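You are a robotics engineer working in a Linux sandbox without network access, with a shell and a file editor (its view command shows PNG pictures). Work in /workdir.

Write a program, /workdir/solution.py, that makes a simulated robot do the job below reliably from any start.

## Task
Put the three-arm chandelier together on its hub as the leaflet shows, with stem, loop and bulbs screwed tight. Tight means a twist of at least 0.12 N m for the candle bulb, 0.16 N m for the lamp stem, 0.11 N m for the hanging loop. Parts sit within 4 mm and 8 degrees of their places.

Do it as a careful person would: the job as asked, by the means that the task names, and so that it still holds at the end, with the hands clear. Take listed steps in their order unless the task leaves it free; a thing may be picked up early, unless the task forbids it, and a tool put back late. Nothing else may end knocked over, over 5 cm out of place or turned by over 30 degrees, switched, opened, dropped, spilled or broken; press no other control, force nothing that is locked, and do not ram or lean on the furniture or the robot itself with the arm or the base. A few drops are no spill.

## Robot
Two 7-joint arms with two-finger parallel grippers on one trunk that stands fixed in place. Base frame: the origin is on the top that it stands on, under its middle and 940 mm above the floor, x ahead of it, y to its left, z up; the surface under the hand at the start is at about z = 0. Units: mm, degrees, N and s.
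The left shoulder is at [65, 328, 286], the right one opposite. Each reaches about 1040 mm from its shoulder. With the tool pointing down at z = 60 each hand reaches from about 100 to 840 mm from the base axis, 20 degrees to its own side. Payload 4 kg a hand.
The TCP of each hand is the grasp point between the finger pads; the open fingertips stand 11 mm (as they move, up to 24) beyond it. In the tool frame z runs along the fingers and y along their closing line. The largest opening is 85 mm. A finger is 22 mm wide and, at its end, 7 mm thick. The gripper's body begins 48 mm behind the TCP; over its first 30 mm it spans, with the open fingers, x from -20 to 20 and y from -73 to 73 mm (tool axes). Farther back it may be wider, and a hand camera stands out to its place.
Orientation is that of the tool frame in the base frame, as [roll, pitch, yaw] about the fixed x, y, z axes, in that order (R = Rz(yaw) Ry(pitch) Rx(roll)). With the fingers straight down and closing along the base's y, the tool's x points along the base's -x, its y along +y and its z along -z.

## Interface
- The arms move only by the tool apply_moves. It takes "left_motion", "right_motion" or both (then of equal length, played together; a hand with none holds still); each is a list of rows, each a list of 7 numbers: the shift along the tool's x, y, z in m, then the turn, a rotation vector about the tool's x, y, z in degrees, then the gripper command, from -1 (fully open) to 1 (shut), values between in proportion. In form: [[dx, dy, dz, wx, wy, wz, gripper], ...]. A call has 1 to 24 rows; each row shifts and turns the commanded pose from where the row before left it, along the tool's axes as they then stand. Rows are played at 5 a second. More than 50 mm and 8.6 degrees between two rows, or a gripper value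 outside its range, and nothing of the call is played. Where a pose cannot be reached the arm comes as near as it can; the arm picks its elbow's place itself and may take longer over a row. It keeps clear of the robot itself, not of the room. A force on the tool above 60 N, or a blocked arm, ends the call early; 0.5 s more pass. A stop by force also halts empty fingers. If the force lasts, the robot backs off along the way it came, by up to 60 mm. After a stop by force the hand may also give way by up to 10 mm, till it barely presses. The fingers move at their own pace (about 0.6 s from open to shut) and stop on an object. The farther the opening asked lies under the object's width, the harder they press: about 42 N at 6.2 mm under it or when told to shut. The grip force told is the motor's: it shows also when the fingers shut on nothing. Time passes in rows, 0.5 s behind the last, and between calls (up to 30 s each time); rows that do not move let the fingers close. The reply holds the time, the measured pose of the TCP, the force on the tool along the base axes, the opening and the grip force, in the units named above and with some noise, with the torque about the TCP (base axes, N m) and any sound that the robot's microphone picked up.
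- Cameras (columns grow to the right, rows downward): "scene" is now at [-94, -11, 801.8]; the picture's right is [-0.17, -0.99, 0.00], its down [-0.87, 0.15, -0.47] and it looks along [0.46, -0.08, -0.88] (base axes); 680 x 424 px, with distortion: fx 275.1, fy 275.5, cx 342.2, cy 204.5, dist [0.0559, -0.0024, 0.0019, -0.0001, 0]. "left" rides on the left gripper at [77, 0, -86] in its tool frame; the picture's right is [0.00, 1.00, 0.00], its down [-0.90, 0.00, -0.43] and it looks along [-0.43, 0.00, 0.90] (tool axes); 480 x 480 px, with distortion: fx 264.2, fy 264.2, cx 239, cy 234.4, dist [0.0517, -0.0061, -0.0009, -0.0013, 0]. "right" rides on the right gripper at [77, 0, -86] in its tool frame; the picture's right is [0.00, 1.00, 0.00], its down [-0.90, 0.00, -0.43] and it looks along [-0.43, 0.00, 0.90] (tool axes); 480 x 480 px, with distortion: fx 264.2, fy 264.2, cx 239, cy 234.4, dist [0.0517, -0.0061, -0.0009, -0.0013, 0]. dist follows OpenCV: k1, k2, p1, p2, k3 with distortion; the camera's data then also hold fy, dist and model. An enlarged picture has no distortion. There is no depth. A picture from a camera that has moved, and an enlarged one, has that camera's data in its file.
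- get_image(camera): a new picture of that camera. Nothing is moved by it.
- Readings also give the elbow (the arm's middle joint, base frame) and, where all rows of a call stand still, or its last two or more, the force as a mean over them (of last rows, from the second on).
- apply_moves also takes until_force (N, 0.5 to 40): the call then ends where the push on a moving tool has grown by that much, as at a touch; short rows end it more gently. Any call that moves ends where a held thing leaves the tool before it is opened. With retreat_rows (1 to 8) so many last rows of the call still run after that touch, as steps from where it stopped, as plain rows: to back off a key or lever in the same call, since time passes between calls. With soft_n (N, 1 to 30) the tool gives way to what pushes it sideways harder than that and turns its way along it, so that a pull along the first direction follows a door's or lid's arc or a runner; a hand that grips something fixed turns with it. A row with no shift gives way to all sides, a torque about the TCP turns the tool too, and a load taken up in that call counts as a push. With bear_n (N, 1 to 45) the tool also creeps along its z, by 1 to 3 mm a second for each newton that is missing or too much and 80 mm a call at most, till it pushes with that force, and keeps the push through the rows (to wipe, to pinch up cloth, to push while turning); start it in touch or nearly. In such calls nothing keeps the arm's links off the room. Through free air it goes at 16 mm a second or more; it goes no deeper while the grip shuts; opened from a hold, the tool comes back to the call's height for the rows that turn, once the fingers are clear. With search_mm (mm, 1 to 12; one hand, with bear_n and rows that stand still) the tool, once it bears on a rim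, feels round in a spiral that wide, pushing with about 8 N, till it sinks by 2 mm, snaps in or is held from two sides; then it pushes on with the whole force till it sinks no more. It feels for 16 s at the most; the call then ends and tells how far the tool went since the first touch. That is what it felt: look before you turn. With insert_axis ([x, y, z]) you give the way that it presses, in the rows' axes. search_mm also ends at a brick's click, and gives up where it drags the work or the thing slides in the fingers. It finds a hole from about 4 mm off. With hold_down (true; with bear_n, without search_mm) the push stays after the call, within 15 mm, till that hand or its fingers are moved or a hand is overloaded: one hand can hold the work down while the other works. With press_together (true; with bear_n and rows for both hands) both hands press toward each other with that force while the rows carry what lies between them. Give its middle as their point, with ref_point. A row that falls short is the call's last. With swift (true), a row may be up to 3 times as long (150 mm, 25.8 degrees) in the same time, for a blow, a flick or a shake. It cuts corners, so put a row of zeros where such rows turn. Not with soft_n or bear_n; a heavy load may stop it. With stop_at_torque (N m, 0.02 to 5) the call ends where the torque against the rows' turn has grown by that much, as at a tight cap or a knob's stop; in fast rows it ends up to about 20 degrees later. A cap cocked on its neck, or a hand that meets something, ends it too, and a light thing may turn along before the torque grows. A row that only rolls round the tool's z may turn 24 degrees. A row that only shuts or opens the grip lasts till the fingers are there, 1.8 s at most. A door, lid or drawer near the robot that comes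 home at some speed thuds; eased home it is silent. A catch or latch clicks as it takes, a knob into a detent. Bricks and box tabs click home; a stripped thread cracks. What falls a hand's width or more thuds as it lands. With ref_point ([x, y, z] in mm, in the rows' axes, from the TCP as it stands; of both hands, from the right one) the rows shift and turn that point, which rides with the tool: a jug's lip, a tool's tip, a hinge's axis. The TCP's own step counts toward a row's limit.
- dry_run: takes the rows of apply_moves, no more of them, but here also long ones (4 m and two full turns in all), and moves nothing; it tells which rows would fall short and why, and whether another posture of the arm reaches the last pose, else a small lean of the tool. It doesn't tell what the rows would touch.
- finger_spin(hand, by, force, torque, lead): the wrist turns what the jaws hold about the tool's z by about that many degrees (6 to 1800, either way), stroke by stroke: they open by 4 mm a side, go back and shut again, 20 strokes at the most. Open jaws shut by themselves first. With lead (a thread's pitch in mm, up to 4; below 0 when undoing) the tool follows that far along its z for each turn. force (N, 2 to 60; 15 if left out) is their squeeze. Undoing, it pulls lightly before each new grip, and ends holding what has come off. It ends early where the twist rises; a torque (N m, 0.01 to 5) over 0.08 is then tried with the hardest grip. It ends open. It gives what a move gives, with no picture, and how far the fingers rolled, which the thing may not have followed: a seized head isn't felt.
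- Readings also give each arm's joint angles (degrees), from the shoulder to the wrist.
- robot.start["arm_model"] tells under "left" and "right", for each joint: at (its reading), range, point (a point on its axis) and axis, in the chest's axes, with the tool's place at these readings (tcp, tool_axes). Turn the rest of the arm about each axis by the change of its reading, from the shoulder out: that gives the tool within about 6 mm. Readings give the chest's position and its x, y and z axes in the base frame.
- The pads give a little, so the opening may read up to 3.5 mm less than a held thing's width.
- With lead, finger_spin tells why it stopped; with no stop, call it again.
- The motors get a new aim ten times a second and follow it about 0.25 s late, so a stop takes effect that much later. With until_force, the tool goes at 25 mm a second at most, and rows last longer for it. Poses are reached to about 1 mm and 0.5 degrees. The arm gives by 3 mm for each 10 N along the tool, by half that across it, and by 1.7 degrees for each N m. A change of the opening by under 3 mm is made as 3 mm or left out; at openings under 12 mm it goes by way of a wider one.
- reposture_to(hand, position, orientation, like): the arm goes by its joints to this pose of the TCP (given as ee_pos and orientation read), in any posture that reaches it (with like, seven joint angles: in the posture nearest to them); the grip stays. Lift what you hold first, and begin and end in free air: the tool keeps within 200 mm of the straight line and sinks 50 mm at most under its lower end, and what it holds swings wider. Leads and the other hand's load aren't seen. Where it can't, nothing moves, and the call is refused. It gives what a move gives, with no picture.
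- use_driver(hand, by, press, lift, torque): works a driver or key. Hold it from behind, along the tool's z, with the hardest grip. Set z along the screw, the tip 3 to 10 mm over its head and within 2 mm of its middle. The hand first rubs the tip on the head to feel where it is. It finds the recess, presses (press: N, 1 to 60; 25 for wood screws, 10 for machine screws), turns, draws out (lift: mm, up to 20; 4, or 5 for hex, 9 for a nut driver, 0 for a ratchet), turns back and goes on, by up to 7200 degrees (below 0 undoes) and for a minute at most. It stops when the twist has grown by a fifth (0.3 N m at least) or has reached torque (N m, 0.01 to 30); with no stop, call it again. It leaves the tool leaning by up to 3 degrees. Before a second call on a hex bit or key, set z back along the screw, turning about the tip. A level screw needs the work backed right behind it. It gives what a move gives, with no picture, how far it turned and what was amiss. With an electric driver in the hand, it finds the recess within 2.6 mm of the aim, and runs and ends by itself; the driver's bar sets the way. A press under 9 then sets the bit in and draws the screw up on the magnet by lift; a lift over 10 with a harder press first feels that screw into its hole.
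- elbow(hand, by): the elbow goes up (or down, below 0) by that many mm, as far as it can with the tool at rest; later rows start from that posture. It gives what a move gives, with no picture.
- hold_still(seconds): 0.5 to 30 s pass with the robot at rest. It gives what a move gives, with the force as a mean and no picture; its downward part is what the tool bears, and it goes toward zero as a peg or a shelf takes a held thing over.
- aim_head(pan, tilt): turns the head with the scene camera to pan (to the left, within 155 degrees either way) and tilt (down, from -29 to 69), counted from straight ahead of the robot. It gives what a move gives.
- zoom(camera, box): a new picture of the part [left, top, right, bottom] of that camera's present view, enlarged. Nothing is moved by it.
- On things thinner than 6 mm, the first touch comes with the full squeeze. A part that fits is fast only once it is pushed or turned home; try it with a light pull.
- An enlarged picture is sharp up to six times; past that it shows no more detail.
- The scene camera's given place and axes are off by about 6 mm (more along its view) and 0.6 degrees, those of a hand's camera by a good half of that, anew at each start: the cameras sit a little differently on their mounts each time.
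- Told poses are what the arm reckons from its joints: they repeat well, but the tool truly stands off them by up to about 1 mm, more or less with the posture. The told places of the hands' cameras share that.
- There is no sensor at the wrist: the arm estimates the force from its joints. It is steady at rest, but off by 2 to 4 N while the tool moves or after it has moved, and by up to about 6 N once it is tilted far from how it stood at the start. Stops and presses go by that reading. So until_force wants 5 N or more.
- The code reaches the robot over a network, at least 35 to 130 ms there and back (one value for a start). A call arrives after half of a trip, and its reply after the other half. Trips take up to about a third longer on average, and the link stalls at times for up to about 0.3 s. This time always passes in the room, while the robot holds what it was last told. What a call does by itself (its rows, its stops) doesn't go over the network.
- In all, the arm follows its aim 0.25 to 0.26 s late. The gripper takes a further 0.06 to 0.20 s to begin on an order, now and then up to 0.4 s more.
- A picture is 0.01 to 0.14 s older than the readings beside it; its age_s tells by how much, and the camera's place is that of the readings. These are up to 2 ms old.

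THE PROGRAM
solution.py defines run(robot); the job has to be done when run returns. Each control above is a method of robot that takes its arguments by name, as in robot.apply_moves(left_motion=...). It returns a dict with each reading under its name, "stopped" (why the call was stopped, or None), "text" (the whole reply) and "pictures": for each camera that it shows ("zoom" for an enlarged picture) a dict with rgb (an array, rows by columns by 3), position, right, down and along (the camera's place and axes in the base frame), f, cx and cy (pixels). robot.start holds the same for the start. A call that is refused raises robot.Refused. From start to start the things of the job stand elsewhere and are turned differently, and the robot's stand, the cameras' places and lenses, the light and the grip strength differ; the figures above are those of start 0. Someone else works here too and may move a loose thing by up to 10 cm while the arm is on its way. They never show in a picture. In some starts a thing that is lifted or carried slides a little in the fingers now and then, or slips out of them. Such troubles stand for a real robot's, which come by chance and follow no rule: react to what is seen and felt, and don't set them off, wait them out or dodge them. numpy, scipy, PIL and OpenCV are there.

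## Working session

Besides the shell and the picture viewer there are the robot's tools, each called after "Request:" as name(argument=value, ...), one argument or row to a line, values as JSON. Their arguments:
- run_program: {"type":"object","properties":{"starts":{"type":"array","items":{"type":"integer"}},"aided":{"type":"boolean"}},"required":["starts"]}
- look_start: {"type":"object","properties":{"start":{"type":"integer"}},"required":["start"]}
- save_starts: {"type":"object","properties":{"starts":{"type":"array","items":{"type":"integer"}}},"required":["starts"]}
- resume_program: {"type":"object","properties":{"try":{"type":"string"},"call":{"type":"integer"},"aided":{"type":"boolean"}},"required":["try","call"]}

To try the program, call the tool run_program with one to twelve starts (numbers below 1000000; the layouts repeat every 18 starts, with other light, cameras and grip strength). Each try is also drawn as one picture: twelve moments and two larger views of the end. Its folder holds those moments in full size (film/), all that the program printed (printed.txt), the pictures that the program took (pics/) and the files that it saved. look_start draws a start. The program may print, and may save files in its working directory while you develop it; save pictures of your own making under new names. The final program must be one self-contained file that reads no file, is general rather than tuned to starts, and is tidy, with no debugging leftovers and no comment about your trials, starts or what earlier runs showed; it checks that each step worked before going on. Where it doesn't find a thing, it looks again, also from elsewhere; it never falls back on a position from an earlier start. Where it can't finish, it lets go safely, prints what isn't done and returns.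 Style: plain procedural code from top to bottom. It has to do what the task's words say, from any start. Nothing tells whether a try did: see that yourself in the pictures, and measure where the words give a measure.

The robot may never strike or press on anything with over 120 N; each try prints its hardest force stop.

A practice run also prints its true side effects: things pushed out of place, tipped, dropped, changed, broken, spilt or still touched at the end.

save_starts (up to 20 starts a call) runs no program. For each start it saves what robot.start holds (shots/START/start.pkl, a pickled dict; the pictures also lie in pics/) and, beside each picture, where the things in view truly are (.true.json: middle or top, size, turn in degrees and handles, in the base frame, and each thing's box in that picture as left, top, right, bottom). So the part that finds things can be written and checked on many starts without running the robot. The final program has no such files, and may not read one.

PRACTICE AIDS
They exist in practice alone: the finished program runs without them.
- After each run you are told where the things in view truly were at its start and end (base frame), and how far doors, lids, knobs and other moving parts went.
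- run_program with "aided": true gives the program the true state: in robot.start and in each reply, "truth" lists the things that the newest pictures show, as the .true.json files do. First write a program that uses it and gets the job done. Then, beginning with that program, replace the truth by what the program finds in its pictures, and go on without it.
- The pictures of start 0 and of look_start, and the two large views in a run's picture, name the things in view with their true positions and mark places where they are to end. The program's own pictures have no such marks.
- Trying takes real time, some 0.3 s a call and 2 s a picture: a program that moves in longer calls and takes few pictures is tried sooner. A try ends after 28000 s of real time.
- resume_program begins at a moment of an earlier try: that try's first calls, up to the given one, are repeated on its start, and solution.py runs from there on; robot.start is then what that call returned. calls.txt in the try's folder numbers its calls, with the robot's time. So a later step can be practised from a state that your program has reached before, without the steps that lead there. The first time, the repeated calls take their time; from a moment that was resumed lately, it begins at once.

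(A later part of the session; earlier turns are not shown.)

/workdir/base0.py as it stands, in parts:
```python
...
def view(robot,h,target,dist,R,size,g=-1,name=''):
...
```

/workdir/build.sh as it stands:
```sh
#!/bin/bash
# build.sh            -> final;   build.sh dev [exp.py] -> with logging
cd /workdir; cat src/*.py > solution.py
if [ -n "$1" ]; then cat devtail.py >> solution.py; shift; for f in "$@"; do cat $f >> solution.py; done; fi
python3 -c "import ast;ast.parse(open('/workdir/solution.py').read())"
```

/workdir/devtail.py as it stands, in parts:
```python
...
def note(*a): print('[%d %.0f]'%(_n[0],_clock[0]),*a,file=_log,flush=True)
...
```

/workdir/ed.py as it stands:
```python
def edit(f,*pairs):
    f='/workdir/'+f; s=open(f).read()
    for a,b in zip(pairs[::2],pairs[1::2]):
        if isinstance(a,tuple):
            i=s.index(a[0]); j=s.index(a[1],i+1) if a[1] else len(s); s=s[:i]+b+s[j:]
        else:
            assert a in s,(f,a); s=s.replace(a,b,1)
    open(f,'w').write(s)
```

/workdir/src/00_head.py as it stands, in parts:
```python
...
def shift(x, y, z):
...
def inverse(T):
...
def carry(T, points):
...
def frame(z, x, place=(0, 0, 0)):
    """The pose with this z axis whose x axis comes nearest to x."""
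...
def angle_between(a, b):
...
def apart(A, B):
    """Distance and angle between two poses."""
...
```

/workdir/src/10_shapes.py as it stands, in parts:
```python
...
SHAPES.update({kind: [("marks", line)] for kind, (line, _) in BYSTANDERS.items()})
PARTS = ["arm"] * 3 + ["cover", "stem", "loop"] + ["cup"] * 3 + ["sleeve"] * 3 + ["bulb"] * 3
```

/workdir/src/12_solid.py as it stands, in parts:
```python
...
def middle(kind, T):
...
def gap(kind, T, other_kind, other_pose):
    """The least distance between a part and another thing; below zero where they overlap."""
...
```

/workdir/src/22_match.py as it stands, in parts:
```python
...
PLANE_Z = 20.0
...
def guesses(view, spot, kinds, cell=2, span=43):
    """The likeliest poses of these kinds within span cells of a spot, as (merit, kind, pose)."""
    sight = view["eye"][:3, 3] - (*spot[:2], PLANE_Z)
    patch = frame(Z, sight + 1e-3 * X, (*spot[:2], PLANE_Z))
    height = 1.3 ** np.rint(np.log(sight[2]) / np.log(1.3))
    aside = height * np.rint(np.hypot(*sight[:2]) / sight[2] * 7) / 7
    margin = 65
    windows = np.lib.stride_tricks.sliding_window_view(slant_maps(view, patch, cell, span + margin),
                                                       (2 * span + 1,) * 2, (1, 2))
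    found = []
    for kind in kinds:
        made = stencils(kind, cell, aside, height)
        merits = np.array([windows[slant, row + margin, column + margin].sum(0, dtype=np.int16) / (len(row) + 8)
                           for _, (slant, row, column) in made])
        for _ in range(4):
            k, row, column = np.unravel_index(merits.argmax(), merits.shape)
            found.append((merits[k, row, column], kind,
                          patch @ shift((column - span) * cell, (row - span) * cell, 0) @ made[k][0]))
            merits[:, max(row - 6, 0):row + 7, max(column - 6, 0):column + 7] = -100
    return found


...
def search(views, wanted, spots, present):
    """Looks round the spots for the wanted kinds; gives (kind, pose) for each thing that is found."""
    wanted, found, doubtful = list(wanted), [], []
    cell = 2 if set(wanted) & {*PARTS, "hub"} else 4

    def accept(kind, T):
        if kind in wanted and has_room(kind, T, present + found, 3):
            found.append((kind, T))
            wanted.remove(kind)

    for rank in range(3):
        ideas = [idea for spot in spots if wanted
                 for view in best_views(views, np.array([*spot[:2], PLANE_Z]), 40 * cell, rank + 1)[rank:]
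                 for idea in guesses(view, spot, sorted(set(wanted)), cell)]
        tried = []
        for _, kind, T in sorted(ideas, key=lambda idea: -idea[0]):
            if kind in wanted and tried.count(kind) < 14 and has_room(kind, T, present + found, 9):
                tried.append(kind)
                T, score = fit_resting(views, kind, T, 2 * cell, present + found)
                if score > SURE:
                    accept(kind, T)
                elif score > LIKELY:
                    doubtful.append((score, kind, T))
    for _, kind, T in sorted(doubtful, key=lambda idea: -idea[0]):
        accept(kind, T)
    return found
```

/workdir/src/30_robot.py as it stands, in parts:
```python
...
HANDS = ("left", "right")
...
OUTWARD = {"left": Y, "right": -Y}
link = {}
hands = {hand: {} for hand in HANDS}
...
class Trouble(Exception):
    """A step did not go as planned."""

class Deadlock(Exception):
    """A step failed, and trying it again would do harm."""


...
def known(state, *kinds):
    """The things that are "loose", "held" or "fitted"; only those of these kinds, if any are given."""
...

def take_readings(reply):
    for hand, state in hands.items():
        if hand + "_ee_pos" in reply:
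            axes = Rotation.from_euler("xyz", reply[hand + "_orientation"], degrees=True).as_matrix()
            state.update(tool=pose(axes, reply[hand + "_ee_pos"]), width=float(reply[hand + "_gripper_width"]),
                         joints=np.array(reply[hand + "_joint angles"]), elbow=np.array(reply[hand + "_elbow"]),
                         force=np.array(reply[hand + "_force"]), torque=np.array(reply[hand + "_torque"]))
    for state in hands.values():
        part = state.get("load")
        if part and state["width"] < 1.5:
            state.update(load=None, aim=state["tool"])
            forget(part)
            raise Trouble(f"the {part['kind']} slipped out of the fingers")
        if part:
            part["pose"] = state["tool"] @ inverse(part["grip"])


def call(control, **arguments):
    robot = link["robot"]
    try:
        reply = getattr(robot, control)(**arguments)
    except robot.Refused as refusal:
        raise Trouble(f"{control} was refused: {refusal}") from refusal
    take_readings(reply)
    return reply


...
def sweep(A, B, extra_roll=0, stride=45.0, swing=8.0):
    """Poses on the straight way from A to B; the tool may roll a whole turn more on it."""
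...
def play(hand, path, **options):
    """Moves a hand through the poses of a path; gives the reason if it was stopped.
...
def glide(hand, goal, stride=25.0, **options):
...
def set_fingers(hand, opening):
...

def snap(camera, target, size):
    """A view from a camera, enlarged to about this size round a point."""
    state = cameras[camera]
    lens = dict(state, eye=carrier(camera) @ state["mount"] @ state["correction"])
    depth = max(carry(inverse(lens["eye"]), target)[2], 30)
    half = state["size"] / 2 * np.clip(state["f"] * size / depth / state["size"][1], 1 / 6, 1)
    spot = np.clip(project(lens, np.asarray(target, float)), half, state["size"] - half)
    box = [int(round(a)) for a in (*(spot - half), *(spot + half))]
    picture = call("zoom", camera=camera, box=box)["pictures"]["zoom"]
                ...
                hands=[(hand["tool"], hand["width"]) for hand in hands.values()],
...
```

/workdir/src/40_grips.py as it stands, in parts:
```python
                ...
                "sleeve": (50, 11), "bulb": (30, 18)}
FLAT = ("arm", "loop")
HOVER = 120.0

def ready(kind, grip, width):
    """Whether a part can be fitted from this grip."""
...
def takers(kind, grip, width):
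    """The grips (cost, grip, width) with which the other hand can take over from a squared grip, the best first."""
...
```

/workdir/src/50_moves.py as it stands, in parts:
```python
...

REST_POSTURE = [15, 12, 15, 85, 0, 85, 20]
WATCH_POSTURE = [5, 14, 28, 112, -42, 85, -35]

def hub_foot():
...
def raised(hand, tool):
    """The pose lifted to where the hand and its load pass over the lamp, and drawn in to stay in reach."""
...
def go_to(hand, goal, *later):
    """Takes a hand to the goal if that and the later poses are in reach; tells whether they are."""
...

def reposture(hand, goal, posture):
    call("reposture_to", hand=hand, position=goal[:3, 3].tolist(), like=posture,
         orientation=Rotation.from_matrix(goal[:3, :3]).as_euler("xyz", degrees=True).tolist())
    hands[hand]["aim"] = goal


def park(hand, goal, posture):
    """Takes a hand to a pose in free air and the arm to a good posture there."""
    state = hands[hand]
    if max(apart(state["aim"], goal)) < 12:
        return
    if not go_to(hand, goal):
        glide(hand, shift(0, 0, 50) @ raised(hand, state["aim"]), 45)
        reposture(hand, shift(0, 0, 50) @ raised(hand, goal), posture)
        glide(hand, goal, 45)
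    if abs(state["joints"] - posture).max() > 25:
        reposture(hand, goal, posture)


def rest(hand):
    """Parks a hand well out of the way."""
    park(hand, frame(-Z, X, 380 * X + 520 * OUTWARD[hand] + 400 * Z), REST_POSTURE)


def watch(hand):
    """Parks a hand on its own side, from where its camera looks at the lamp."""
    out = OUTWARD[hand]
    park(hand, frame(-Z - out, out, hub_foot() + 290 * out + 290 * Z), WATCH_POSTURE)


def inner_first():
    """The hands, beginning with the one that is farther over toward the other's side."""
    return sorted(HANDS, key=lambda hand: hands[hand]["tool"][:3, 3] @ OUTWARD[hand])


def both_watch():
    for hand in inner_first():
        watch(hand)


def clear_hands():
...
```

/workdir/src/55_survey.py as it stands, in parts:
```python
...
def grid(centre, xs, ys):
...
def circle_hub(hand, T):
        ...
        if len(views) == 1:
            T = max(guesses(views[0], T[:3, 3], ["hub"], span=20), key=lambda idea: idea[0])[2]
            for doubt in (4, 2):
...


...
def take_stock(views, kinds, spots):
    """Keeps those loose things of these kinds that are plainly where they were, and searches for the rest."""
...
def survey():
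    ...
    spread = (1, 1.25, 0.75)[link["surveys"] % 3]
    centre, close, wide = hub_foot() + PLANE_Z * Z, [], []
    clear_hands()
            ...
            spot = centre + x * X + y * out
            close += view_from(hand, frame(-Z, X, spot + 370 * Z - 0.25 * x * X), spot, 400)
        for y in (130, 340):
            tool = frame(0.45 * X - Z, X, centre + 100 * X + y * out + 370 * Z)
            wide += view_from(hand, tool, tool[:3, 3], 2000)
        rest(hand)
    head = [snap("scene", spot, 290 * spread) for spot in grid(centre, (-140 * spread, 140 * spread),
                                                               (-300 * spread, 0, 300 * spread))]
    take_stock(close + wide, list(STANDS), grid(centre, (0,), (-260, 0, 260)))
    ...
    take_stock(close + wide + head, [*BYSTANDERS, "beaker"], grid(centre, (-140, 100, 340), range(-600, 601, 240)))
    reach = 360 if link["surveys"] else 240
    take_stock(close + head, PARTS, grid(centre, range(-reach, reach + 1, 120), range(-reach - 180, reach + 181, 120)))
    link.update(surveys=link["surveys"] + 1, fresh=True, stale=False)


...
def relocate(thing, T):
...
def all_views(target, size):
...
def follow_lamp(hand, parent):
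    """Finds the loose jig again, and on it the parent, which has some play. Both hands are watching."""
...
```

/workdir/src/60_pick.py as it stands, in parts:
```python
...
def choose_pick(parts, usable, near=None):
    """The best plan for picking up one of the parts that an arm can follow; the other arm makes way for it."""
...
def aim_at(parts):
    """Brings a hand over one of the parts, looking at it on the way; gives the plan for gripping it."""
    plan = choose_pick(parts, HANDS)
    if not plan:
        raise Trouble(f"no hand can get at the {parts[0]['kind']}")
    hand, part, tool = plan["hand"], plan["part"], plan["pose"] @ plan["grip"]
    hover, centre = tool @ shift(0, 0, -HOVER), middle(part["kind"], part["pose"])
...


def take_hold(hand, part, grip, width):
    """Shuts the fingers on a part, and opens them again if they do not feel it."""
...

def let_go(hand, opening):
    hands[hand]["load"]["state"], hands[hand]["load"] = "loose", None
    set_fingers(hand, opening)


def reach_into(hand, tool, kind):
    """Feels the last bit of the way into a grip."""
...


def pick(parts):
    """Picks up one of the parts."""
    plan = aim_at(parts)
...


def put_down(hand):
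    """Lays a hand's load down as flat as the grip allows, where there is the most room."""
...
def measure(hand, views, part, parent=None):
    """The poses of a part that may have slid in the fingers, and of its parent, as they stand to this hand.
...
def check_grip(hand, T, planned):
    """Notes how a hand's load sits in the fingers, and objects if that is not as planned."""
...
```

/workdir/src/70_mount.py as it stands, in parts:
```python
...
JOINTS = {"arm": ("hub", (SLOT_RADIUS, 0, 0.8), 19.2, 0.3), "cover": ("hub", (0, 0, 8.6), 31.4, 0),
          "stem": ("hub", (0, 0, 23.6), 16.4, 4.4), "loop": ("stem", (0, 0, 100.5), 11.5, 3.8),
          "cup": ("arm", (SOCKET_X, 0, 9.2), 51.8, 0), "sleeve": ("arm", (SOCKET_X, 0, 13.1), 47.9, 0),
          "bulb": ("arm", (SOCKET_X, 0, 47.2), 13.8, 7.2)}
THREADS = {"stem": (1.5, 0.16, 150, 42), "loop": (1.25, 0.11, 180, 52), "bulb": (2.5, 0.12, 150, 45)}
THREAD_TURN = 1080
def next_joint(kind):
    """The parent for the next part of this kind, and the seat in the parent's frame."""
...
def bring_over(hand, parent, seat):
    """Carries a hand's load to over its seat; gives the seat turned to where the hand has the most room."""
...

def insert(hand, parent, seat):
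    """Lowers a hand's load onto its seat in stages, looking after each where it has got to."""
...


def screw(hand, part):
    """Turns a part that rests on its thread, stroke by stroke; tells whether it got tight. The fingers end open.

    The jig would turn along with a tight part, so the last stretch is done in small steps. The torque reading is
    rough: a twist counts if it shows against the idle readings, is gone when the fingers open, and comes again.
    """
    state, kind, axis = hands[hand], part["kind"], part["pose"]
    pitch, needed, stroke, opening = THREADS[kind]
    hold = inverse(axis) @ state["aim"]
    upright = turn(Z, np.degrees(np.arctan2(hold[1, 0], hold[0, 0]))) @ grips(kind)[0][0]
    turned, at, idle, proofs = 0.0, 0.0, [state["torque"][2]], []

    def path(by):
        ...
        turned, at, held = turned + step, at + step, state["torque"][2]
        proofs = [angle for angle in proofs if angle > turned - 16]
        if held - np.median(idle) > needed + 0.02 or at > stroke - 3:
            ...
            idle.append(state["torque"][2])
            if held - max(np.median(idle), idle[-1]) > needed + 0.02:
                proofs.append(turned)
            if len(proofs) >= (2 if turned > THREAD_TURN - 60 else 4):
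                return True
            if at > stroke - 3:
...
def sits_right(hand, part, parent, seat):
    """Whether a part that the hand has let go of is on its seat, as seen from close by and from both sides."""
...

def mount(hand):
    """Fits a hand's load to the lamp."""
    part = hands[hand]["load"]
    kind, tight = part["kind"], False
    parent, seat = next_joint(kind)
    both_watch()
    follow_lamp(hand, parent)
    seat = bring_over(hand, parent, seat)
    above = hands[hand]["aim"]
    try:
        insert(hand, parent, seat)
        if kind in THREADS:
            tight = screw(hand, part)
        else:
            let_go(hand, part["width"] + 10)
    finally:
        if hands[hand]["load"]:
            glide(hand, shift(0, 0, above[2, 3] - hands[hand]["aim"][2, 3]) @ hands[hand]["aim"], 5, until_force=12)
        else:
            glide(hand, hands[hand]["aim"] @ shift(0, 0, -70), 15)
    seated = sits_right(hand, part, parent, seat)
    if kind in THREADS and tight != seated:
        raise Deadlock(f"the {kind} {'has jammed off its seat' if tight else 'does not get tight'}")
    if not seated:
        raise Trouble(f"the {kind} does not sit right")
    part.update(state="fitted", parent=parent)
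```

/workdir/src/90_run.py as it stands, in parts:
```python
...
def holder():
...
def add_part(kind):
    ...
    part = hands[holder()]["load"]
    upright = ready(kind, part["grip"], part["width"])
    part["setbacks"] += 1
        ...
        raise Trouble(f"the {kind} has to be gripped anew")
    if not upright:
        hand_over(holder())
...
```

```bash
cd /workdir && python3 - <<'E'
from ed import edit
edit('src/10_shapes.py','''["bulb"] * 3
''','''["bulb"] * 3
FLAT = ("arm", "loop")
RINGS = ("cover", "cup", "sleeve")
''')
edit('src/40_grips.py','FLAT = ("arm", "loop")\n','')
edit('src/30_robot.py',
'class Deadlock(Exception):','''class Dropped(Trouble):
    """A part has left the fingers."""


class Deadlock(Exception):''',
('''    for state in hands.values():
        part = state.get("load")''','def call('),'''

def follow_load(stopped):
    """Keeps track of the part that a hand holds, and objects if it is gone."""
    for hand, state in hands.items():
        part = state["load"]
        if part:
            part["pose"] = state["tool"] @ inverse(part["grip"])
            if "left the tool" in stopped or state["width"] < (part["width"] - 6 if part["kind"] in RINGS else 1.5):
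                state["aim"], link["stale"] = state["tool"], True
                let_go(hand, part["width"] + 10)
                raise Dropped(f"the {part['kind']} slipped out of the fingers")


''',
'''    take_readings(reply)
    return reply''','''    take_readings(reply)
    follow_load(reply.get("stopped") or "")
    return reply''',
'def snap(','''def let_go(hand, opening):
    hands[hand]["load"]["state"], hands[hand]["load"] = "loose", None
    set_fingers(hand, opening)


def snap(''')
edit('src/60_pick.py',('def let_go(','def reach_into'),'')
edit('src/50_moves.py',
'[15, 12, 15, 85, 0, 85, 20]','[-6, 8, 30, 82, -4, 92, 36]','[5, 14, 28, 112, -42, 85, -35]','[-3, 14, 34, 114, -41, 88, -36]',
('def reposture(','def inner_first'),'''def reposture(hand, goal, posture):
    """Takes an arm by its joints to a pose, in a posture like the given one; tells whether it found a way."""
    try:
        call("reposture_to", hand=hand, position=goal[:3, 3].tolist(), like=posture,
             orientation=Rotation.from_matrix(goal[:3, :3]).as_euler("xyz", degrees=True).tolist())
    except Refusal:
        return False
    hands[hand]["aim"] = goal if max(apart(hands[hand]["tool"], goal)) < 5 else hands[hand]["tool"]
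    return hands[hand]["aim"] is goal


def park(hand, goal, posture):
    """Takes a hand to a pose in free air and the arm to a good posture there; tells whether both worked."""
    state = hands[hand]
    if max(apart(state["aim"], goal)) > 12 and not go_to(hand, goal):
        glide(hand, shift(0, 0, 50) @ raised(hand, state["aim"]), 45)
        if not reposture(hand, shift(0, 0, 50) @ raised(hand, goal), posture):
            return False
        glide(hand, goal, 45)
    return abs(state["joints"] - posture).max() < 30 or reposture(hand, goal, posture)


def rest(hand):
    """Parks a hand well out of the way."""
    goal = frame(-Z, X, 380 * X + 520 * OUTWARD[hand] + 400 * Z)
    if not park(hand, goal, REST_POSTURE) and apart(hands[hand]["aim"], goal)[0] > 12:
        raise Trouble(f"the {hand} arm finds no way aside")


def watch(hand):
    """Parks a hand on its own side, from where its camera looks at the lamp; an arm that is wound up goes aside first."""
    out = OUTWARD[hand]
    goal = frame(-Z - out, out, hub_foot() + 290 * out + 290 * Z)
    if not park(hand, goal, WATCH_POSTURE):
        rest(hand)
        if not go_to(hand, goal):
            raise Trouble(f"the {hand} arm cannot look at the lamp")


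''')
edit('src/30_robot.py','class Dropped(Trouble):','''class Refusal(Trouble):
    """The robot did not take a call."""


class Dropped(Trouble):''','raise Trouble(f"{control} was refused','raise Refusal(f"{control} was refused')
edit('src/70_mount.py',
('def insert(','def screw('),'''def feel_in(hand, way):
    """Lets a hand feel round for the hole, and push its load in along a way."""
    state = hands[hand]
    play(hand, [state["aim"]] * 2, bear_n=10, search_mm=3, insert_axis=(way @ state["aim"][:3, :3]).tolist())
    state["aim"] = state["tool"]


def insert(hand, parent, seat):
    """Lowers a hand's load onto its seat in stages, looking after each where it has got to."""
    part = hands[hand]["load"]
    kind, planned, blocked = part["kind"], part["grip"], None
    _, _, clear, touch = JOINTS[kind]
    for _ in range(12):
        views = all_views(part["pose"][:3, 3] + 5 * Z, 130)
        T, base = measure(hand, views, part, parent)
        check_grip(hand, T, planned)
        x, y, rise = carry(inverse(base @ seat), T[:3, 3])
        off, line = np.hypot(x, y), base @ seat
        if off < 2.5 and rise < touch + 1.5:
            relocate(parent, base)
            return
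        if off < 2.5 and blocked and rise < clear + 2:
            feel_in(hand, -base[:3, 2])
            blocked = None
            continue
        if off < 2.5 and rise < clear - 3:
            heights, line = np.arange(touch - 1, rise, 3)[::-1], line @ shift(x / 2, y / 2, 0)
        elif off < 1.2 and clear + 4 < rise < clear + 10:
            heights = np.arange(clear + 3, clear - 6, -2)
        else:
            heights = [clear + 14, clear + 10, clear + 7]
        goals = [line @ shift(0, 0, height) @ part["grip"] for height in heights]
        blocked = play(hand, sweep(hands[hand]["aim"], goals[0], stride=8) + goals[1:] + goals[-1:],
                       **(dict(until_force=6) if heights[-1] < clear else {}))
        blocked = blocked or apart(hands[hand]["tool"], goals[-1])[0] > 2
    raise Trouble(f"the {kind} does not go onto its seat")


''',
('''    The jig would turn along''','''    state, kind, axis ='''),'''    The jig would turn along with a tight part, so the last stretch is done in small steps. The torque reading is
    rough: a twist counts as far as it shows against the idle readings and is gone when the fingers open, and what
    the last few steps show beyond the needed twist has to add up to well over the noise.
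    """
''',
'''[state["torque"][2]], []''','''[state["torque"][2]], {}''',
'proofs = [angle for angle in proofs if angle > turned - 16]','proofs = {angle: excess for angle, excess in proofs.items() if angle > turned - 16}',
('''            if held - max(np.median(idle)''','''                return True'''),'''            excess = held - max(np.median(idle), idle[-1]) - needed
            if excess > 0.02:
                proofs[turned] = excess
            if sum(proofs.values()) > (0.25 if turned > THREAD_TURN - 60 else 0.45):
''',
'''            let_go(hand, part["width"] + 10)
    finally:''','''            let_go(hand, part["width"] + 10)
    except Dropped as mishap:
        print(f"Setback: {mishap}.")
        part["pose"] = parent["pose"] @ seat @ shift(0, 0, JOINTS[kind][3])
    finally:''',
'part["kind"], False','part["kind"], None',
'    if kind in THREADS and tight != seated:','    if tight is not None and tight != seated:',
'''    if not seated:
        raise Trouble(f"the {kind} does not sit right")''','''    if not seated or kind in THREADS and not tight:
        raise Trouble(f"the {kind} does not sit right")''')
edit('src/22_match.py',
'''    """The likeliest poses of these kinds within span cells of a spot, as (merit, kind, pose)."""
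    sight = view["eye"][:3, 3] - (*spot[:2], PLANE_Z)
    patch = frame(Z, sight + 1e-3 * X, (*spot[:2], PLANE_Z))''','''    """The likeliest poses of these kinds within span cells of a spot that they may rest on, as (merit, kind, pose)."""
    sight = view["eye"][:3, 3] - spot - PLANE_Z * Z
    patch = frame(Z, sight + 1e-3 * X, spot + PLANE_Z * Z)''',
'np.array([*spot[:2], PLANE_Z])','spot + PLANE_Z * Z')
edit('src/55_survey.py',
'guesses(views[0], T[:3, 3], ["hub"]','guesses(views[0], T[:3, 3] * (1, 1, 0), ["hub"]',
'hub_foot() + PLANE_Z * Z, [], []','hub_foot(), [], []',
'spot + 370 * Z - 0.25 * x * X), spot, 400)','spot + 390 * Z - 0.25 * x * X), spot + PLANE_Z * Z, 400)',
'y * out + 370 * Z)','y * out + 390 * Z)',
'''    head = [snap("scene", spot, 290 * spread) for spot in grid(centre, (-140 * spread, 140 * spread),
                                                               (-300 * spread, 0, 300 * spread))]''','''    head = [snap("scene", centre + spread * spot, 290 * spread) for spot in grid(PLANE_Z * Z, (-140, 140), (-300, 0, 300))]''',
('    reach = 360 if','    link.update(surveys'),'''    spots = grid(centre, range(-240, 241, 120), range(-420, 421, 120))
    if link["surveys"]:
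        spots = grid(centre, range(-360, 361, 120), range(-540, 541, 120)) + grid(centre + 75 * Z, (-60, 60), (-60, 60))
    take_stock(close + head, PARTS, spots)
''')
E
grep -n "Trouble" src/*.py | grep except
```

```text
src/60_pick.py:104:    except Trouble:
src/70_mount.py:129:    except Trouble:
src/90_run.py:32:        except Trouble as trouble:
```

```bash
cd /workdir && python3 - <<'E'
from ed import edit
edit('src/70_mount.py',
'def screw(','''def regain(hand, part, parent, seat):
    """Grips a part again that has slipped out over its seat, if it has fallen onto it."""
    kind = part["kind"]
    part["pose"] = expected = parent["pose"] @ seat @ shift(0, 0, JOINTS[kind][3])
    part["pose"], _ = measure(hand, all_views(middle(kind, expected), 150), part, parent)
    if apart(part["pose"], expected)[0] > 4 or angle_between(part["pose"][:3, 2], Z) > 12:
        raise Trouble(f"the {kind} has not fallen onto its seat")
    reach_into(hand, part["pose"] @ part["grip"], kind)
    take_hold(hand, part, part["grip"], part["width"])
    glide(hand, frame(expected[:3, 2], part["pose"][:3, 0], part["pose"][:3, 3]) @ part["grip"])


def screw(''',
('def mount(',None),'''def mount(hand):
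    """Fits a hand's load to the lamp."""
    state = hands[hand]
    part = state["load"]
    kind, tight = part["kind"], False
    parent, seat = next_joint(kind)
    both_watch()
    follow_lamp(hand, parent)
    seat = bring_over(hand, parent, seat)
    height = state["aim"][2, 3]
    try:
        try:
            insert(hand, parent, seat)
        except Dropped as mishap:
            print(f"Setback: {mishap}.")
            regain(hand, part, parent, seat)
        if kind in THREADS:
            tight = screw(hand, part)
        else:
            let_go(hand, part["width"] + 10)
    finally:
        if state["load"]:
            glide(hand, shift(0, 0, height - state["aim"][2, 3]) @ state["aim"], 5, until_force=12)
        else:
            glide(hand, state["aim"] @ shift(0, 0, -70), 15)
    seated = sits_right(hand, part, parent, seat)
    if kind in THREADS and tight != seated:
        raise Deadlock(f"the {kind} {'has jammed off its seat' if tight else 'does not get tight'}")
    if not seated:
        raise Trouble(f"the {kind} does not sit right")
    part.update(state="fitted", parent=parent)


''')
edit('src/60_pick.py',
'''    if not plan:
        raise Trouble(f"no hand can get at the {parts[0]['kind']}")
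''','''    if not plan and link["fresh"]:
        beside = [other for other in known("loose", *PARTS) for part in parts
                  if other is not part and gap(other["kind"], other["pose"], part["kind"], part["pose"]) < 30]
        plan = choose_pick(beside, HANDS)
    if not plan:
        link["stale"] = True
        raise Trouble(f"no hand can get at the {parts[0]['kind']}")
''',
'''    """Brings a hand over one of the parts, looking at it on the way; gives the plan for gripping it."""''',
'''    """Brings a hand over the part to pick up, looking at it on the way; gives the plan for gripping it."""''',
'''    """Picks up one of the parts."""''','''    """Picks up one of the parts or, if none can be gripped, another one that lies in the way."""''')
edit('src/90_run.py',
('    upright = ready(','    if not upright:'),'''    upright = ready(part["kind"], part["grip"], part["width"])
    part["setbacks"] += 1
    if part["kind"] != kind or part["setbacks"] > 3 or not (upright or takers(kind, part["grip"], part["width"])):
        put_down(holder())
        raise Trouble(f"the {part['kind']} had to be put down")
''')
E
cat > exp5.py <<'E'
# fault injection: lets parts fall at random moments
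import random as _rnd
_R=_rnd.Random(_os.getcwd()); _play=play; _drop=dict(n=0,busy=False)
_RATE=0.035
def play(hand,path,**o):
    s=hands[hand]; names=[f.name for f in _tb.extract_stack()]
    if s['load'] and not _drop['busy'] and _drop['n']<7 and not {'screw','set_fingers','regain','put_down','feel_in'}&set(names) and _R.random()<_RATE:
        _drop['busy']=True; _drop['n']+=1
        try:
            k=_R.randint(0,len(path)-1)
            if k: _play(hand,path[:k],**o)
            note('TROUBLE injected drop',s['load']['kind'],middle(s['load']['kind'],s['load']['pose']).round(),[n for n in names if n in('pick','hand_over','mount','bring_over','insert')][-1:])
            link['robot'].apply_moves(**{hand+'_motion':[[0,0,0,0,0,0,float(1-(s['width']+6)/42.5)]]*3})
            follow_load('the held thing left the tool')
        finally: _drop['busy']=False
    return _play(hand,path,**o)
E
./build.sh dev exp5.py; rm -rf runs/*/pics; df -h /workdir | tail -1; du -sh runs
```

```text
/dev/vda        252G  2.8G   79G   4% /
1.4G	runs
```

Request:
run_program(
  starts=[18,20,21,23,27,29,30,31],
  aided=true,
)

```text
start 18: the program ran to its end; ended at 2208 s after 1748 calls; force stops 0; side effects: none; picture: runs/031_start18/film.png
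truly, at the start (base frame, mm): lamp arm middle [188.0, 143.0, 14.0], turned 137.0 degrees; drip cup middle [164.0, -206.0, 12.0], turned 111.0 degrees; candle sleeve middle [171.0, -390.0, 23.0], turned -168.0 degrees; lamp arm middle [343.0, 225.0, 23.0], turned 49.0 degrees; drip cup middle [310.0, -196.0, 15.0], turned -92.0 degrees; candle sleeve middle [274.0, -131.0, 23.0], turned 148.0 degrees; lamp arm middle [601.0, 117.0, 10.0], turned 123.0 degrees; drip cup middle [389.0, -137.0, 12.0], turned 137.0 degrees; candle sleeve middle [557.0, -233.0, 13.0], turned -92.0 degrees; hub cover middle [421.0, 310.0, 17.0], turned -9.0 degrees; candle bulb middle [420.0, -244.0, 26.0], turned -120.0 degrees; candle bulb middle [297.0, -286.0, 26.0], turned 94.0 degrees; candle bulb middle [504.0, -347.0, 26.0], turned -72.0 degrees; lamp stem middle [497.0, -161.0, 25.0], turned 115.0 degrees; hanging loop middle [441.0, -305.0, 17.0], turned -101.0 degrees; tumbler middle [482.0, 458.0, 46.0], turned -92.0 degrees
truly, at the end (base frame, mm): lamp arm middle [287.0, 8.0, 101.0], turned 174.0 degrees; drip cup middle [243.0, 13.0, 98.0], turned 57.0 degrees; candle sleeve middle [243.0, 13.0, 119.0], turned 133.0 degrees; lamp arm middle [397.0, 59.0, 101.0], turned 54.0 degrees; drip cup middle [424.0, 95.0, 98.0], turned -160.0 degrees; candle sleeve middle [424.0, 96.0, 119.0], turned -160.0 degrees; lamp arm middle [387.0, -61.0, 101.0], turned -65.0 degrees; drip cup middle [406.0, -101.0, 98.0], turned 159.0 degrees; candle sleeve middle [406.0, -102.0, 119.0], turned -106.0 degrees; hub cover middle [357.0, 2.0, 98.0], turned -114.0 degrees; candle bulb middle [243.0, 13.0, 173.0], turned -12.0 degrees; candle bulb middle [406.0, -102.0, 173.0], turned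 41.0 degrees; candle bulb middle [424.0, 96.0, 173.0], turned -168.0 degrees; lamp stem middle [357.0, 2.0, 162.0], turned 87.0 degrees; hanging loop middle [357.0, 2.0, 233.0], turned 137.0 degrees; mug middle [458.0, 629.0, 47.0], turned 108.0 degrees
truly, parts that move: kettle lid turns from 0 (shut) to 82 (open) degrees: -0 at the start, -0 to -0 on the way, -0 at the end
Setback: the arm slipped out of the fingers.
Setback: the arm slipped out of the fingers.
Setback: the loop slipped out of the fingers.
Setback: the sleeve slipped out of the fingers.
Setback: the sleeve slipped out of the fingers.
The chandelier is assembled.

start 20: the program ran to its end; ended at 2035 s after 1582 calls; force stops 0; side effects: none; picture: runs/031_start20/film.png
truly, at the start (base frame, mm): lamp arm middle [179.0, 266.0, 21.0], turned -131.0 degrees; drip cup middle [161.0, -134.0, 11.0], turned 118.0 degrees; candle sleeve middle [407.0, -242.0, 32.0], turned -43.0 degrees; lamp arm middle [397.0, 215.0, 23.0], turned -130.0 degrees; drip cup middle [248.0, -245.0, 15.0], turned 6.0 degrees; candle sleeve middle [336.0, -213.0, 32.0], turned 46.0 degrees; lamp arm middle [550.0, 248.0, 11.0], turned 99.0 degrees; drip cup middle [481.0, -157.0, 15.0], turned -169.0 degrees; candle sleeve middle [299.0, -130.0, 23.0], turned -123.0 degrees; hub cover middle [215.0, 124.0, 17.0], turned 25.0 degrees; candle bulb middle [250.0, -359.0, 26.0], turned 144.0 degrees; candle bulb middle [305.0, -344.0, 56.0], turned -92.0 degrees; candle bulb middle [512.0, -230.0, 26.0], turned -100.0 degrees; lamp stem middle [467.0, -367.0, 25.0], turned -179.0 degrees; hanging loop middle [367.0, -387.0, 13.0], turned 130.0 degrees; lamp hub middle [357.0, 2.0, 73.0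], turned -92.0 degrees
truly, at the end (base frame, mm): lamp arm middle [388.0, -61.0, 101.0], turned -63.0 degrees; drip cup middle [424.0, 95.0, 98.0], turned 133.0 degrees; candle sleeve middle [424.0, 95.0, 119.0], turned 9.0 degrees; lamp arm middle [398.0, 59.0, 101.0], turned 54.0 degrees; drip cup middle [409.0, -101.0, 98.0], turned -109.0 degrees; candle sleeve middle [243.0, 15.0, 119.0], turned 90.0 degrees; lamp arm middle [287.0, 9.0, 101.0], turned 173.0 degrees; drip cup middle [243.0, 15.0, 98.0], turned 156.0 degrees; candle sleeve middle [408.0, -101.0, 119.0], turned -124.0 degrees; hub cover middle [356.0, 2.0, 98.0], turned -49.0 degrees; candle bulb middle [424.0, 95.0, 173.0], turned 160.0 degrees; candle bulb middle [243.0, 15.0, 173.0], turned 61.0 degrees; candle bulb middle [409.0, -101.0, 173.0], turned 102.0 degrees; lamp stem middle [357.0, 2.0, 162.0], turned 127.0 degrees; hanging loop middle [357.0, 2.0, 233.0], turned -39.0 degrees; mug middle [458.0, 629.0, 47.0], turned 108.0 degrees
truly, parts that move: kettle lid turns from 0 (shut) to 82 (open) degrees: -0 at the start, -0 to -0 on the way, -0 at the end; kettle switch turns from 0 (shut) to 14 (open) degrees: 0 at the start, 0 to 0 on the way, 0 at the end
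Setback: the cover slipped out of the fingers.
Setback: the loop slipped out of the fingers.
Setback: the loop slipped out of the fingers.
Setback: the loop slipped out of the fingers.
The chandelier is assembled.

start 21: the program ran to its end; ended at 2308 s after 1827 calls; force stops 0; side effects: none; picture: runs/031_start21/film.png
truly, at the start (base frame, mm): lamp arm middle [460.0, -9.0, 16.0], turned 39.0 degrees; drip cup middle [178.0, -146.0, 15.0], turned -102.0 degrees; candle sleeve middle [541.0, -321.0, 23.0], turned 159.0 degrees; lamp arm middle [284.0, 260.0, 19.0], turned 70.0 degrees; drip cup middle [296.0, -133.0, 15.0], turned -164.0 degrees; candle sleeve middle [498.0, -235.0, 32.0], turned -84.0 degrees; lamp arm middle [374.0, 324.0, 22.0], turned -83.0 degrees; drip cup middle [449.0, -174.0, 15.0], turned 163.0 degrees; candle sleeve middle [335.0, -240.0, 32.0], turned 49.0 degrees; hub cover middle [211.0, 260.0, 17.0], turned -4.0 degrees; candle bulb middle [253.0, -228.0, 26.0], turned 27.0 degrees; candle bulb middle [401.0, -359.0, 26.0], turned -141.0 degrees; candle bulb middle [306.0, -325.0, 26.0], turned -155.0 degrees; lamp stem middle [229.0, -317.0, 24.0], turned -30.0 degrees; hanging loop middle [416.0, -298.0, 17.0], turned 47.0 degrees; lamp hub middle [357.0, 2.0, 73.0], turned -92.0 degrees
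truly, at the end (base frame, mm): lamp arm middle [396.0, 59.0, 101.0], turned 56.0 degrees; drip cup middle [242.0, 6.0, 98.0], turned 81.0 degrees; candle sleeve middle [410.0, -102.0, 119.0], turned 47.0 degrees; lamp arm middle [389.0, -62.0, 101.0], turned -63.0 degrees; drip cup middle [421.0, 96.0, 98.0], turned 121.0 degrees; candle sleeve middle [242.0, 6.0, 119.0], turned 138.0 degrees; lamp arm middle [287.0, 4.0, 101.0], turned 177.0 degrees; drip cup middle [410.0, -102.0, 98.0], turned -101.0 degrees; candle sleeve middle [421.0, 96.0, 119.0], turned 96.0 degrees; hub cover middle [357.0, 1.0, 98.0], turned 9.0 degrees; candle bulb middle [410.0, -102.0, 173.0], turned 135.0 degrees; candle bulb middle [421.0, 96.0, 173.0], turned -149.0 degrees; candle bulb middle [242.0, 7.0, 173.0], turned -93.0 degrees; lamp stem middle [357.0, 0.0, 162.0], turned -61.0 degrees; hanging loop middle [357.0, 0.0, 233.0], turned 39.0 degrees; mug middle [458.0, 629.0, 47.0], turned 108.0 degrees
truly, parts that move: kettle lid turns from 0 (shut) to 82 (open) degrees: -0 at the start, -0 to -0 on the way, -0 at the end
Setback: the arm slipped out of the fingers.
Setback: the stem slipped out of the fingers.
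Setback: the sleeve slipped out of the fingers.
Setback: the sleeve slipped out of the fingers.
Setback: the sleeve slipped out of the fingers.
Setback: the bulb slipped out of the fingers.
The chandelier is assembled.

start 23: the program ran to its end; ended at 1765 s after 1414 calls; force stops 0; side effects: none; picture: runs/031_start23/film.png
truly, at the start (base frame, mm): lamp arm middle [171.0, 186.0, 13.0], turned 64.0 degrees; drip cup middle [244.0, -272.0, 15.0], turned -68.0 degrees; candle sleeve middle [365.0, -364.0, 32.0], turned -31.0 degrees; lamp arm middle [371.0, 300.0, 60.0], turned -90.0 degrees; drip cup middle [305.0, -172.0, 15.0], turned -65.0 degrees; candle sleeve middle [239.0, -152.0, 32.0], turned -90.0 degrees; lamp arm middle [484.0, 358.0, 18.0], turned 140.0 degrees; drip cup middle [385.0, -141.0, 13.0], turned 169.0 degrees; candle sleeve middle [528.0, -222.0, 32.0], turned 106.0 degrees; hub cover middle [383.0, 146.0, 17.0], turned 75.0 degrees; candle bulb middle [160.0, -139.0, 17.0], turned -164.0 degrees; candle bulb middle [427.0, -352.0, 26.0], turned -173.0 degrees; candle bulb middle [547.0, -304.0, 17.0], turned 155.0 degrees; lamp stem middle [445.0, -241.0, 25.0], turned 150.0 degrees; hanging loop middle [272.0, -364.0, 17.0], turned -135.0 degrees; lamp hub middle [357.0, 2.0, 73.0], turned -92.0 degrees
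truly, at the end (base frame, mm): lamp arm middle [287.0, 6.0, 101.0], turned 175.0 degrees; drip cup middle [409.0, -101.0, 98.0], turned -123.0 degrees; candle sleeve middle [424.0, 95.0, 119.0], turned 10.0 degrees; lamp arm middle [397.0, 59.0, 101.0], turned 54.0 degrees; drip cup middle [424.0, 95.0, 98.0], turned -51.0 degrees; candle sleeve middle [243.0, 10.0, 119.0], turned -43.0 degrees; lamp arm middle [389.0, -61.0, 101.0], turned -63.0 degrees; drip cup middle [243.0, 10.0, 98.0], turned -164.0 degrees; candle sleeve middle [409.0, -101.0, 119.0], turned 119.0 degrees; hub cover middle [358.0, 1.0, 98.0], turned -80.0 degrees; candle bulb middle [409.0, -101.0, 173.0], turned 141.0 degrees; candle bulb middle [242.0, 10.0, 173.0], turned -144.0 degrees; candle bulb middle [424.0, 95.0, 173.0], turned 129.0 degrees; lamp stem middle [357.0, 2.0, 162.0], turned 86.0 degrees; hanging loop middle [357.0, 2.0, 233.0], turned 36.0 degrees; mug middle [458.0, 629.0, 47.0], turned 108.0 degrees
truly, parts that move: kettle lid turns from 0 (shut) to 82 (open) degrees: -0 at the start, -0 to -0 on the way, -0 at the end
Setback: the arm slipped out of the fingers.
Setback: the loop has slid in the fingers.
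Setback: the bulb slipped out of the fingers.
The chandelier is assembled.

start 27: the program ran to its end; ended at 1449 s after 1242 calls; force stops 0; side effects: none; picture: runs/031_start27/film.png
truly, at the start (base frame, mm): lamp arm middle [202.0, 141.0, 19.0], turned 121.0 degrees; drip cup middle [201.0, -335.0, 15.0], turned 101.0 degrees; lamp arm middle [334.0, 108.0, 19.0], turned 144.0 degrees; drip cup middle [459.0, -464.0, 15.0], turned 87.0 degrees; candle sleeve middle [342.0, -354.0, 32.0], turned -24.0 degrees; lamp arm middle [190.0, 202.0, 19.0], turned -71.0 degrees; drip cup middle [398.0, -280.0, 15.0], turned -5.0 degrees; candle sleeve middle [265.0, -383.0, 32.0], turned 165.0 degrees; hub cover middle [530.0, 18.0, 17.0], turned -173.0 degrees; candle bulb middle [249.0, -470.0, 26.0], turned 122.0 degrees; candle bulb middle [397.0, -410.0, 26.0], turned 103.0 degrees; candle bulb middle [275.0, -284.0, 26.0], turned 7.0 degrees; lamp stem middle [448.0, -194.0, 16.0], turned -59.0 degrees; hanging loop middle [523.0, -441.0, 16.0], turned -132.0 degrees; lamp hub middle [357.0, -98.0, 73.0], turned -92.0 degrees; lamp jig middle [357.0, -98.0, 26.0], turned -92.0 degrees
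truly, at the end (base frame, mm): lamp arm middle [286.0, -94.0, 100.0], turned 177.0 degrees; drip cup middle [201.0, -335.0, 15.0], turned 101.0 degrees; candle sleeve middle [155.0, -479.0, 23.0], turned 18.0 degrees; lamp arm middle [396.0, -39.0, 100.0], turned 57.0 degrees; drip cup middle [459.0, -464.0, 15.0], turned 87.0 degrees; candle sleeve middle [342.0, -354.0, 32.0], turned -24.0 degrees; lamp arm middle [335.0, -164.0, 47.0], turned -88.0 degrees; drip cup middle [398.0, -280.0, 15.0], turned -5.0 degrees; candle sleeve middle [265.0, -383.0, 32.0], turned 165.0 degrees; hub cover middle [530.0, 18.0, 17.0], turned -173.0 degrees; candle bulb middle [249.0, -470.0, 26.0], turned 122.0 degrees; candle bulb middle [397.0, -410.0, 26.0], turned 103.0 degrees; candle bulb middle [275.0, -284.0, 26.0], turned 7.0 degrees; lamp stem middle [441.0, -182.0, 16.0], turned -59.0 degrees; hanging loop middle [523.0, -441.0, 16.0], turned -132.0 degrees; mug middle [458.0, 529.0, 47.0], turned 108.0 degrees
truly, parts that move: kettle lid turns from 0 (shut) to 82 (open) degrees: -0 at the start, -0 to -0 on the way, -0 at the end
Setback: the arm has slid in the fingers.
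Setback: the arm is not to be seen where it should be.
Setback: the arm is not to be seen where it should be.
Setback: the arm slipped out of the fingers.
Setback: the arm slipped out of the fingers.
Setback: the arm is not to be seen where it should be.
Setback: no loose arm is to be seen.
Setback: no loose arm is to be seen.
Setback: no loose arm is to be seen.
Setback: no loose arm is to be seen.
Setback: no loose arm is to be seen.
Setback: no loose arm is to be seen.
Setback: no loose arm is to be seen.
Setback: no loose arm is to be seen.
Setback: no loose arm is to be seen.
Setback: the arm is no longer where it was.
Setback: no loose arm is to be seen.
Setback: no loose arm is to be seen.
Setback: no loose arm is to be seen.
Not done, these parts are not fitted: arm, cover, stem, loop, cup, cup, cup, sleeve, sleeve, sleeve, bulb, bulb, bulb.

start 29: the program ran to its end; ended at 2571 s after 2242 calls; force stops 0; side effects: pl arm was dropped, not set down; pl arm was dropped, not set down; pl stem was dropped, not set down; picture: runs/031_start29/film.png
truly, at the start (base frame, mm): lamp arm middle [200.0, 220.0, 19.0], turned 105.0 degrees; drip cup middle [219.0, -189.0, 15.0], turned -94.0 degrees; candle sleeve middle [314.0, -379.0, 32.0], turned -50.0 degrees; lamp arm middle [445.0, 299.0, 23.0], turned 96.0 degrees; drip cup middle [380.0, -185.0, 15.0], turned 88.0 degrees; candle sleeve middle [202.0, -269.0, 32.0], turned 55.0 degrees; lamp arm middle [351.0, 110.0, 17.0], turned 153.0 degrees; drip cup middle [310.0, -273.0, 15.0], turned -169.0 degrees; candle sleeve middle [482.0, -380.0, 32.0], turned -90.0 degrees; hub cover middle [189.0, 118.0, 14.0], turned 140.0 degrees; candle bulb middle [294.0, -113.0, 17.0],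 turned 176.0 degrees; candle bulb middle [397.0, -296.0, 27.0], turned 138.0 degrees; candle bulb middle [173.0, -351.0, 26.0], turned 159.0 degrees; lamp stem middle [514.0, -259.0, 25.0], turned -131.0 degrees; hanging loop middle [527.0, -160.0, 13.0], turned 96.0 degrees; lamp hub middle [357.0, 2.0, 73.0], turned -92.0 degrees
truly, at the end (base frame, mm): lamp arm middle [390.0, -60.0, 101.0], turned -63.0 degrees; drip cup middle [410.0, -100.0, 98.0], turned -80.0 degrees; candle sleeve middle [243.0, 7.0, 119.0], turned 3.0 degrees; lamp arm middle [287.0, 5.0, 101.0], turned 178.0 degrees; drip cup middle [419.0, 99.0, 98.0], turned -69.0 degrees; candle sleeve middle [410.0, -100.0, 119.0], turned -2.0 degrees; lamp arm middle [395.0, 61.0, 101.0], turned 58.0 degrees; drip cup middle [243.0, 7.0, 98.0], turned 81.0 degrees; candle sleeve middle [420.0, 99.0, 119.0], turned -46.0 degrees; hub cover middle [357.0, 2.0, 98.0], turned -22.0 degrees; candle bulb middle [294.0, -113.0, 17.0], turned 176.0 degrees; candle bulb middle [397.0, -296.0, 27.0], turned 138.0 degrees; candle bulb middle [173.0, -351.0, 26.0], turned 159.0 degrees; lamp stem middle [357.0, 2.0, 162.0], turned 147.0 degrees; hanging loop middle [357.0, 2.0, 233.0], turned 37.0 degrees; mug middle [458.0, 629.0, 47.0], turned 108.0 degrees
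truly, parts that move: kettle lid turns from 0 (shut) to 82 (open) degrees: -0 at the start, -0 to -0 on the way, -0 at the end
Setback: the arm slipped out of the fingers.
Setback: the arm is not to be seen where it should be.
Setback: the arm slipped out of the fingers.
Setback: the arm slipped out of the fingers.
Setback: the stem slipped out of the fingers.
Setback: the stem slipped out of the fingers.
Setback: the sleeve slipped out of the fingers.
Setback: the sleeve slipped out of the fingers.
Setback: no loose sleeve is to be seen.
Setback: no loose sleeve is to be seen.
Setback: no loose sleeve is to be seen.
Setback: no loose sleeve is to be seen.
Setback: no loose sleeve is to be seen.
Setback: no loose sleeve is to be seen.
Setback: no loose sleeve is to be seen.
Setback: no loose sleeve is to be seen.
Setback: no loose sleeve is to be seen.
Setback: no loose sleeve is to be seen.
Setback: no loose sleeve is to be seen.
Setback: no loose sleeve is to be seen.
Setback: no loose sleeve is to be seen.
Not done, these parts are not fitted: sleeve, bulb, bulb, bulb.

start 30: the program ran to its end; ended at 2265 s after 1623 calls; force stops 0; side effects: none; picture: runs/031_start30/film.png
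truly, at the start (base frame, mm): lamp arm middle [352.0, 298.0, 19.0], turned 109.0 degrees; drip cup middle [191.0, -138.0, 14.0], turned 138.0 degrees; candle sleeve middle [176.0, -281.0, 32.0], turned 163.0 degrees; lamp arm middle [468.0, 232.0, 19.0], turned 100.0 degrees; drip cup middle [282.0, -214.0, 15.0], turned 15.0 degrees; candle sleeve middle [270.0, -101.0, 13.0], turned 178.0 degrees; lamp arm middle [598.0, 207.0, 12.0], turned 125.0 degrees; drip cup middle [422.0, -178.0, 15.0], turned 68.0 degrees; candle sleeve middle [525.0, -249.0, 32.0], turned -17.0 degrees; hub cover middle [193.0, 193.0, 17.0], turned 165.0 degrees; candle bulb middle [265.0, -373.0, 26.0], turned 37.0 degrees; candle bulb middle [439.0, -368.0, 26.0], turned -84.0 degrees; candle bulb middle [355.0, -346.0, 26.0], turned -40.0 degrees; lamp stem middle [528.0, -319.0, 25.0], turned -70.0 degrees; hanging loop middle [178.0, -368.0, 15.0], turned 51.0 degrees; kettle lid middle [733.0, 484.0, 214.0], turned to -0.0 degrees (shut 0.0, open 82.0)
truly, at the end (base frame, mm): lamp arm middle [389.0, -61.0, 101.0], turned -64.0 degrees; drip cup middle [408.0, -102.0, 98.0], turned -72.0 degrees; candle sleeve middle [409.0, -101.0, 119.0], turned 89.0 degrees; lamp arm middle [287.0, 5.0, 101.0], turned 176.0 degrees; drip cup middle [421.0, 97.0, 98.0], turned -58.0 degrees; candle sleeve middle [421.0, 96.0, 119.0], turned -11.0 degrees; lamp arm middle [395.0, 60.0, 101.0], turned 56.0 degrees; drip cup middle [242.0, 9.0, 98.0], turned 61.0 degrees; candle sleeve middle [242.0, 8.0, 119.0], turned -3.0 degrees; hub cover middle [356.0, 1.0, 98.0], turned -175.0 degrees; candle bulb middle [421.0, 97.0, 173.0], turned 172.0 degrees; candle bulb middle [242.0, 8.0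, 173.0], turned 69.0 degrees; candle bulb middle [409.0, -102.0, 173.0], turned 128.0 degrees; lamp stem middle [357.0, 1.0, 162.0], turned 106.0 degrees; hanging loop middle [357.0, 1.0, 233.0], turned 142.0 degrees; mug middle [458.0, 629.0, 47.0], turned 108.0 degrees
truly, parts that move: kettle lid turns from 0 (shut) to 82 (open) degrees: -0 at the start, -0 to -0 on the way, -0 at the end
Setback: the loop had to be put down.
Setback: the bulb slipped out of the fingers.
Setback: the bulb had to be put down.
The chandelier is assembled.

start 31: the program ran to its end; ended at 2537 s after 2057 calls; force stops 0; side effects: none; picture: runs/031_start31/film.png
truly, at the start (base frame, mm): lamp arm middle [245.0, 169.0, 19.0], turned 54.0 degrees; drip cup middle [180.0, -130.0, 12.0], turned -126.0 degrees; candle sleeve middle [129.0, -296.0, 13.0], turned -92.0 degrees; lamp arm middle [373.0, 276.0, 31.0], turned -46.0 degrees; drip cup middle [278.0, -263.0, 15.0], turned -101.0 degrees; candle sleeve middle [453.0, -109.0, 13.0], turned -175.0 degrees; lamp arm middle [290.0, 259.0, 23.0], turned -27.0 degrees; drip cup middle [323.0, -149.0, 15.0], turned 61.0 degrees; candle sleeve middle [510.0, -382.0, 32.0], turned -137.0 degrees; hub cover middle [505.0, 125.0, 16.0], turned -45.0 degrees; candle bulb middle [150.0, -363.0, 18.0], turned 117.0 degrees; candle bulb middle [550.0, -208.0, 17.0], turned 19.0 degrees; candle bulb middle [390.0, -189.0, 26.0], turned 109.0 degrees; lamp stem middle [287.0, -373.0, 25.0], turned 78.0 degrees; hanging loop middle [450.0, -341.0, 17.0], turned 24.0 degrees; lamp hub middle [357.0, 2.0, 73.0], turned -92.0 degrees
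truly, at the end (base frame, mm): lamp arm middle [287.0, 7.0, 101.0], turned 173.0 degrees; drip cup middle [424.0, 92.0, 98.0], turned -9.0 degrees; candle sleeve middle [405.0, -104.0, 119.0], turned 70.0 degrees; lamp arm middle [398.0, 56.0, 101.0], turned 53.0 degrees; drip cup middle [405.0, -104.0, 98.0], turned -47.0 degrees; candle sleeve middle [424.0, 92.0, 119.0], turned 89.0 degrees; lamp arm middle [386.0, -63.0, 101.0], turned -65.0 degrees; drip cup middle [242.0, 13.0, 98.0], turned -77.0 degrees; candle sleeve middle [242.0, 13.0, 119.0], turned -89.0 degrees; hub cover middle [357.0, 0.0, 98.0], turned -66.0 degrees; candle bulb middle [405.0, -104.0, 173.0], turned 63.0 degrees; candle bulb middle [425.0, 92.0, 173.0], turned 121.0 degrees; candle bulb middle [242.0, 13.0, 173.0], turned 138.0 degrees; lamp stem middle [356.0, 0.0, 162.0], turned 90.0 degrees; hanging loop middle [356.0, 0.0, 233.0], turned 43.0 degrees; mug middle [458.0, 629.0, 47.0], turned 108.0 degrees
truly, parts that move: kettle lid turns from 0 (shut) to 82 (open) degrees: -0 at the start, -0 to -0 on the way, -0 at the end
Setback: the arm slipped out of the fingers.
Setback: the arm is no longer where it was.
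Setback: no loose arm is to be seen.
Setback: no loose arm is to be seen.
Setback: the arm slipped out of the fingers.
Setback: the loop slipped out of the fingers.
Setback: the bulb slipped out of the fingers.
Setback: the bulb has to be gripped in another way.
Setback: no hand can get at the bulb.
Setback: the bulb has to be gripped in another way.
Setback: the bulb has to be gripped in another way.
Setback: the bulb has to be gripped in another way.
Setback: the bulb had to be put down.
The chandelier is assembled.
```

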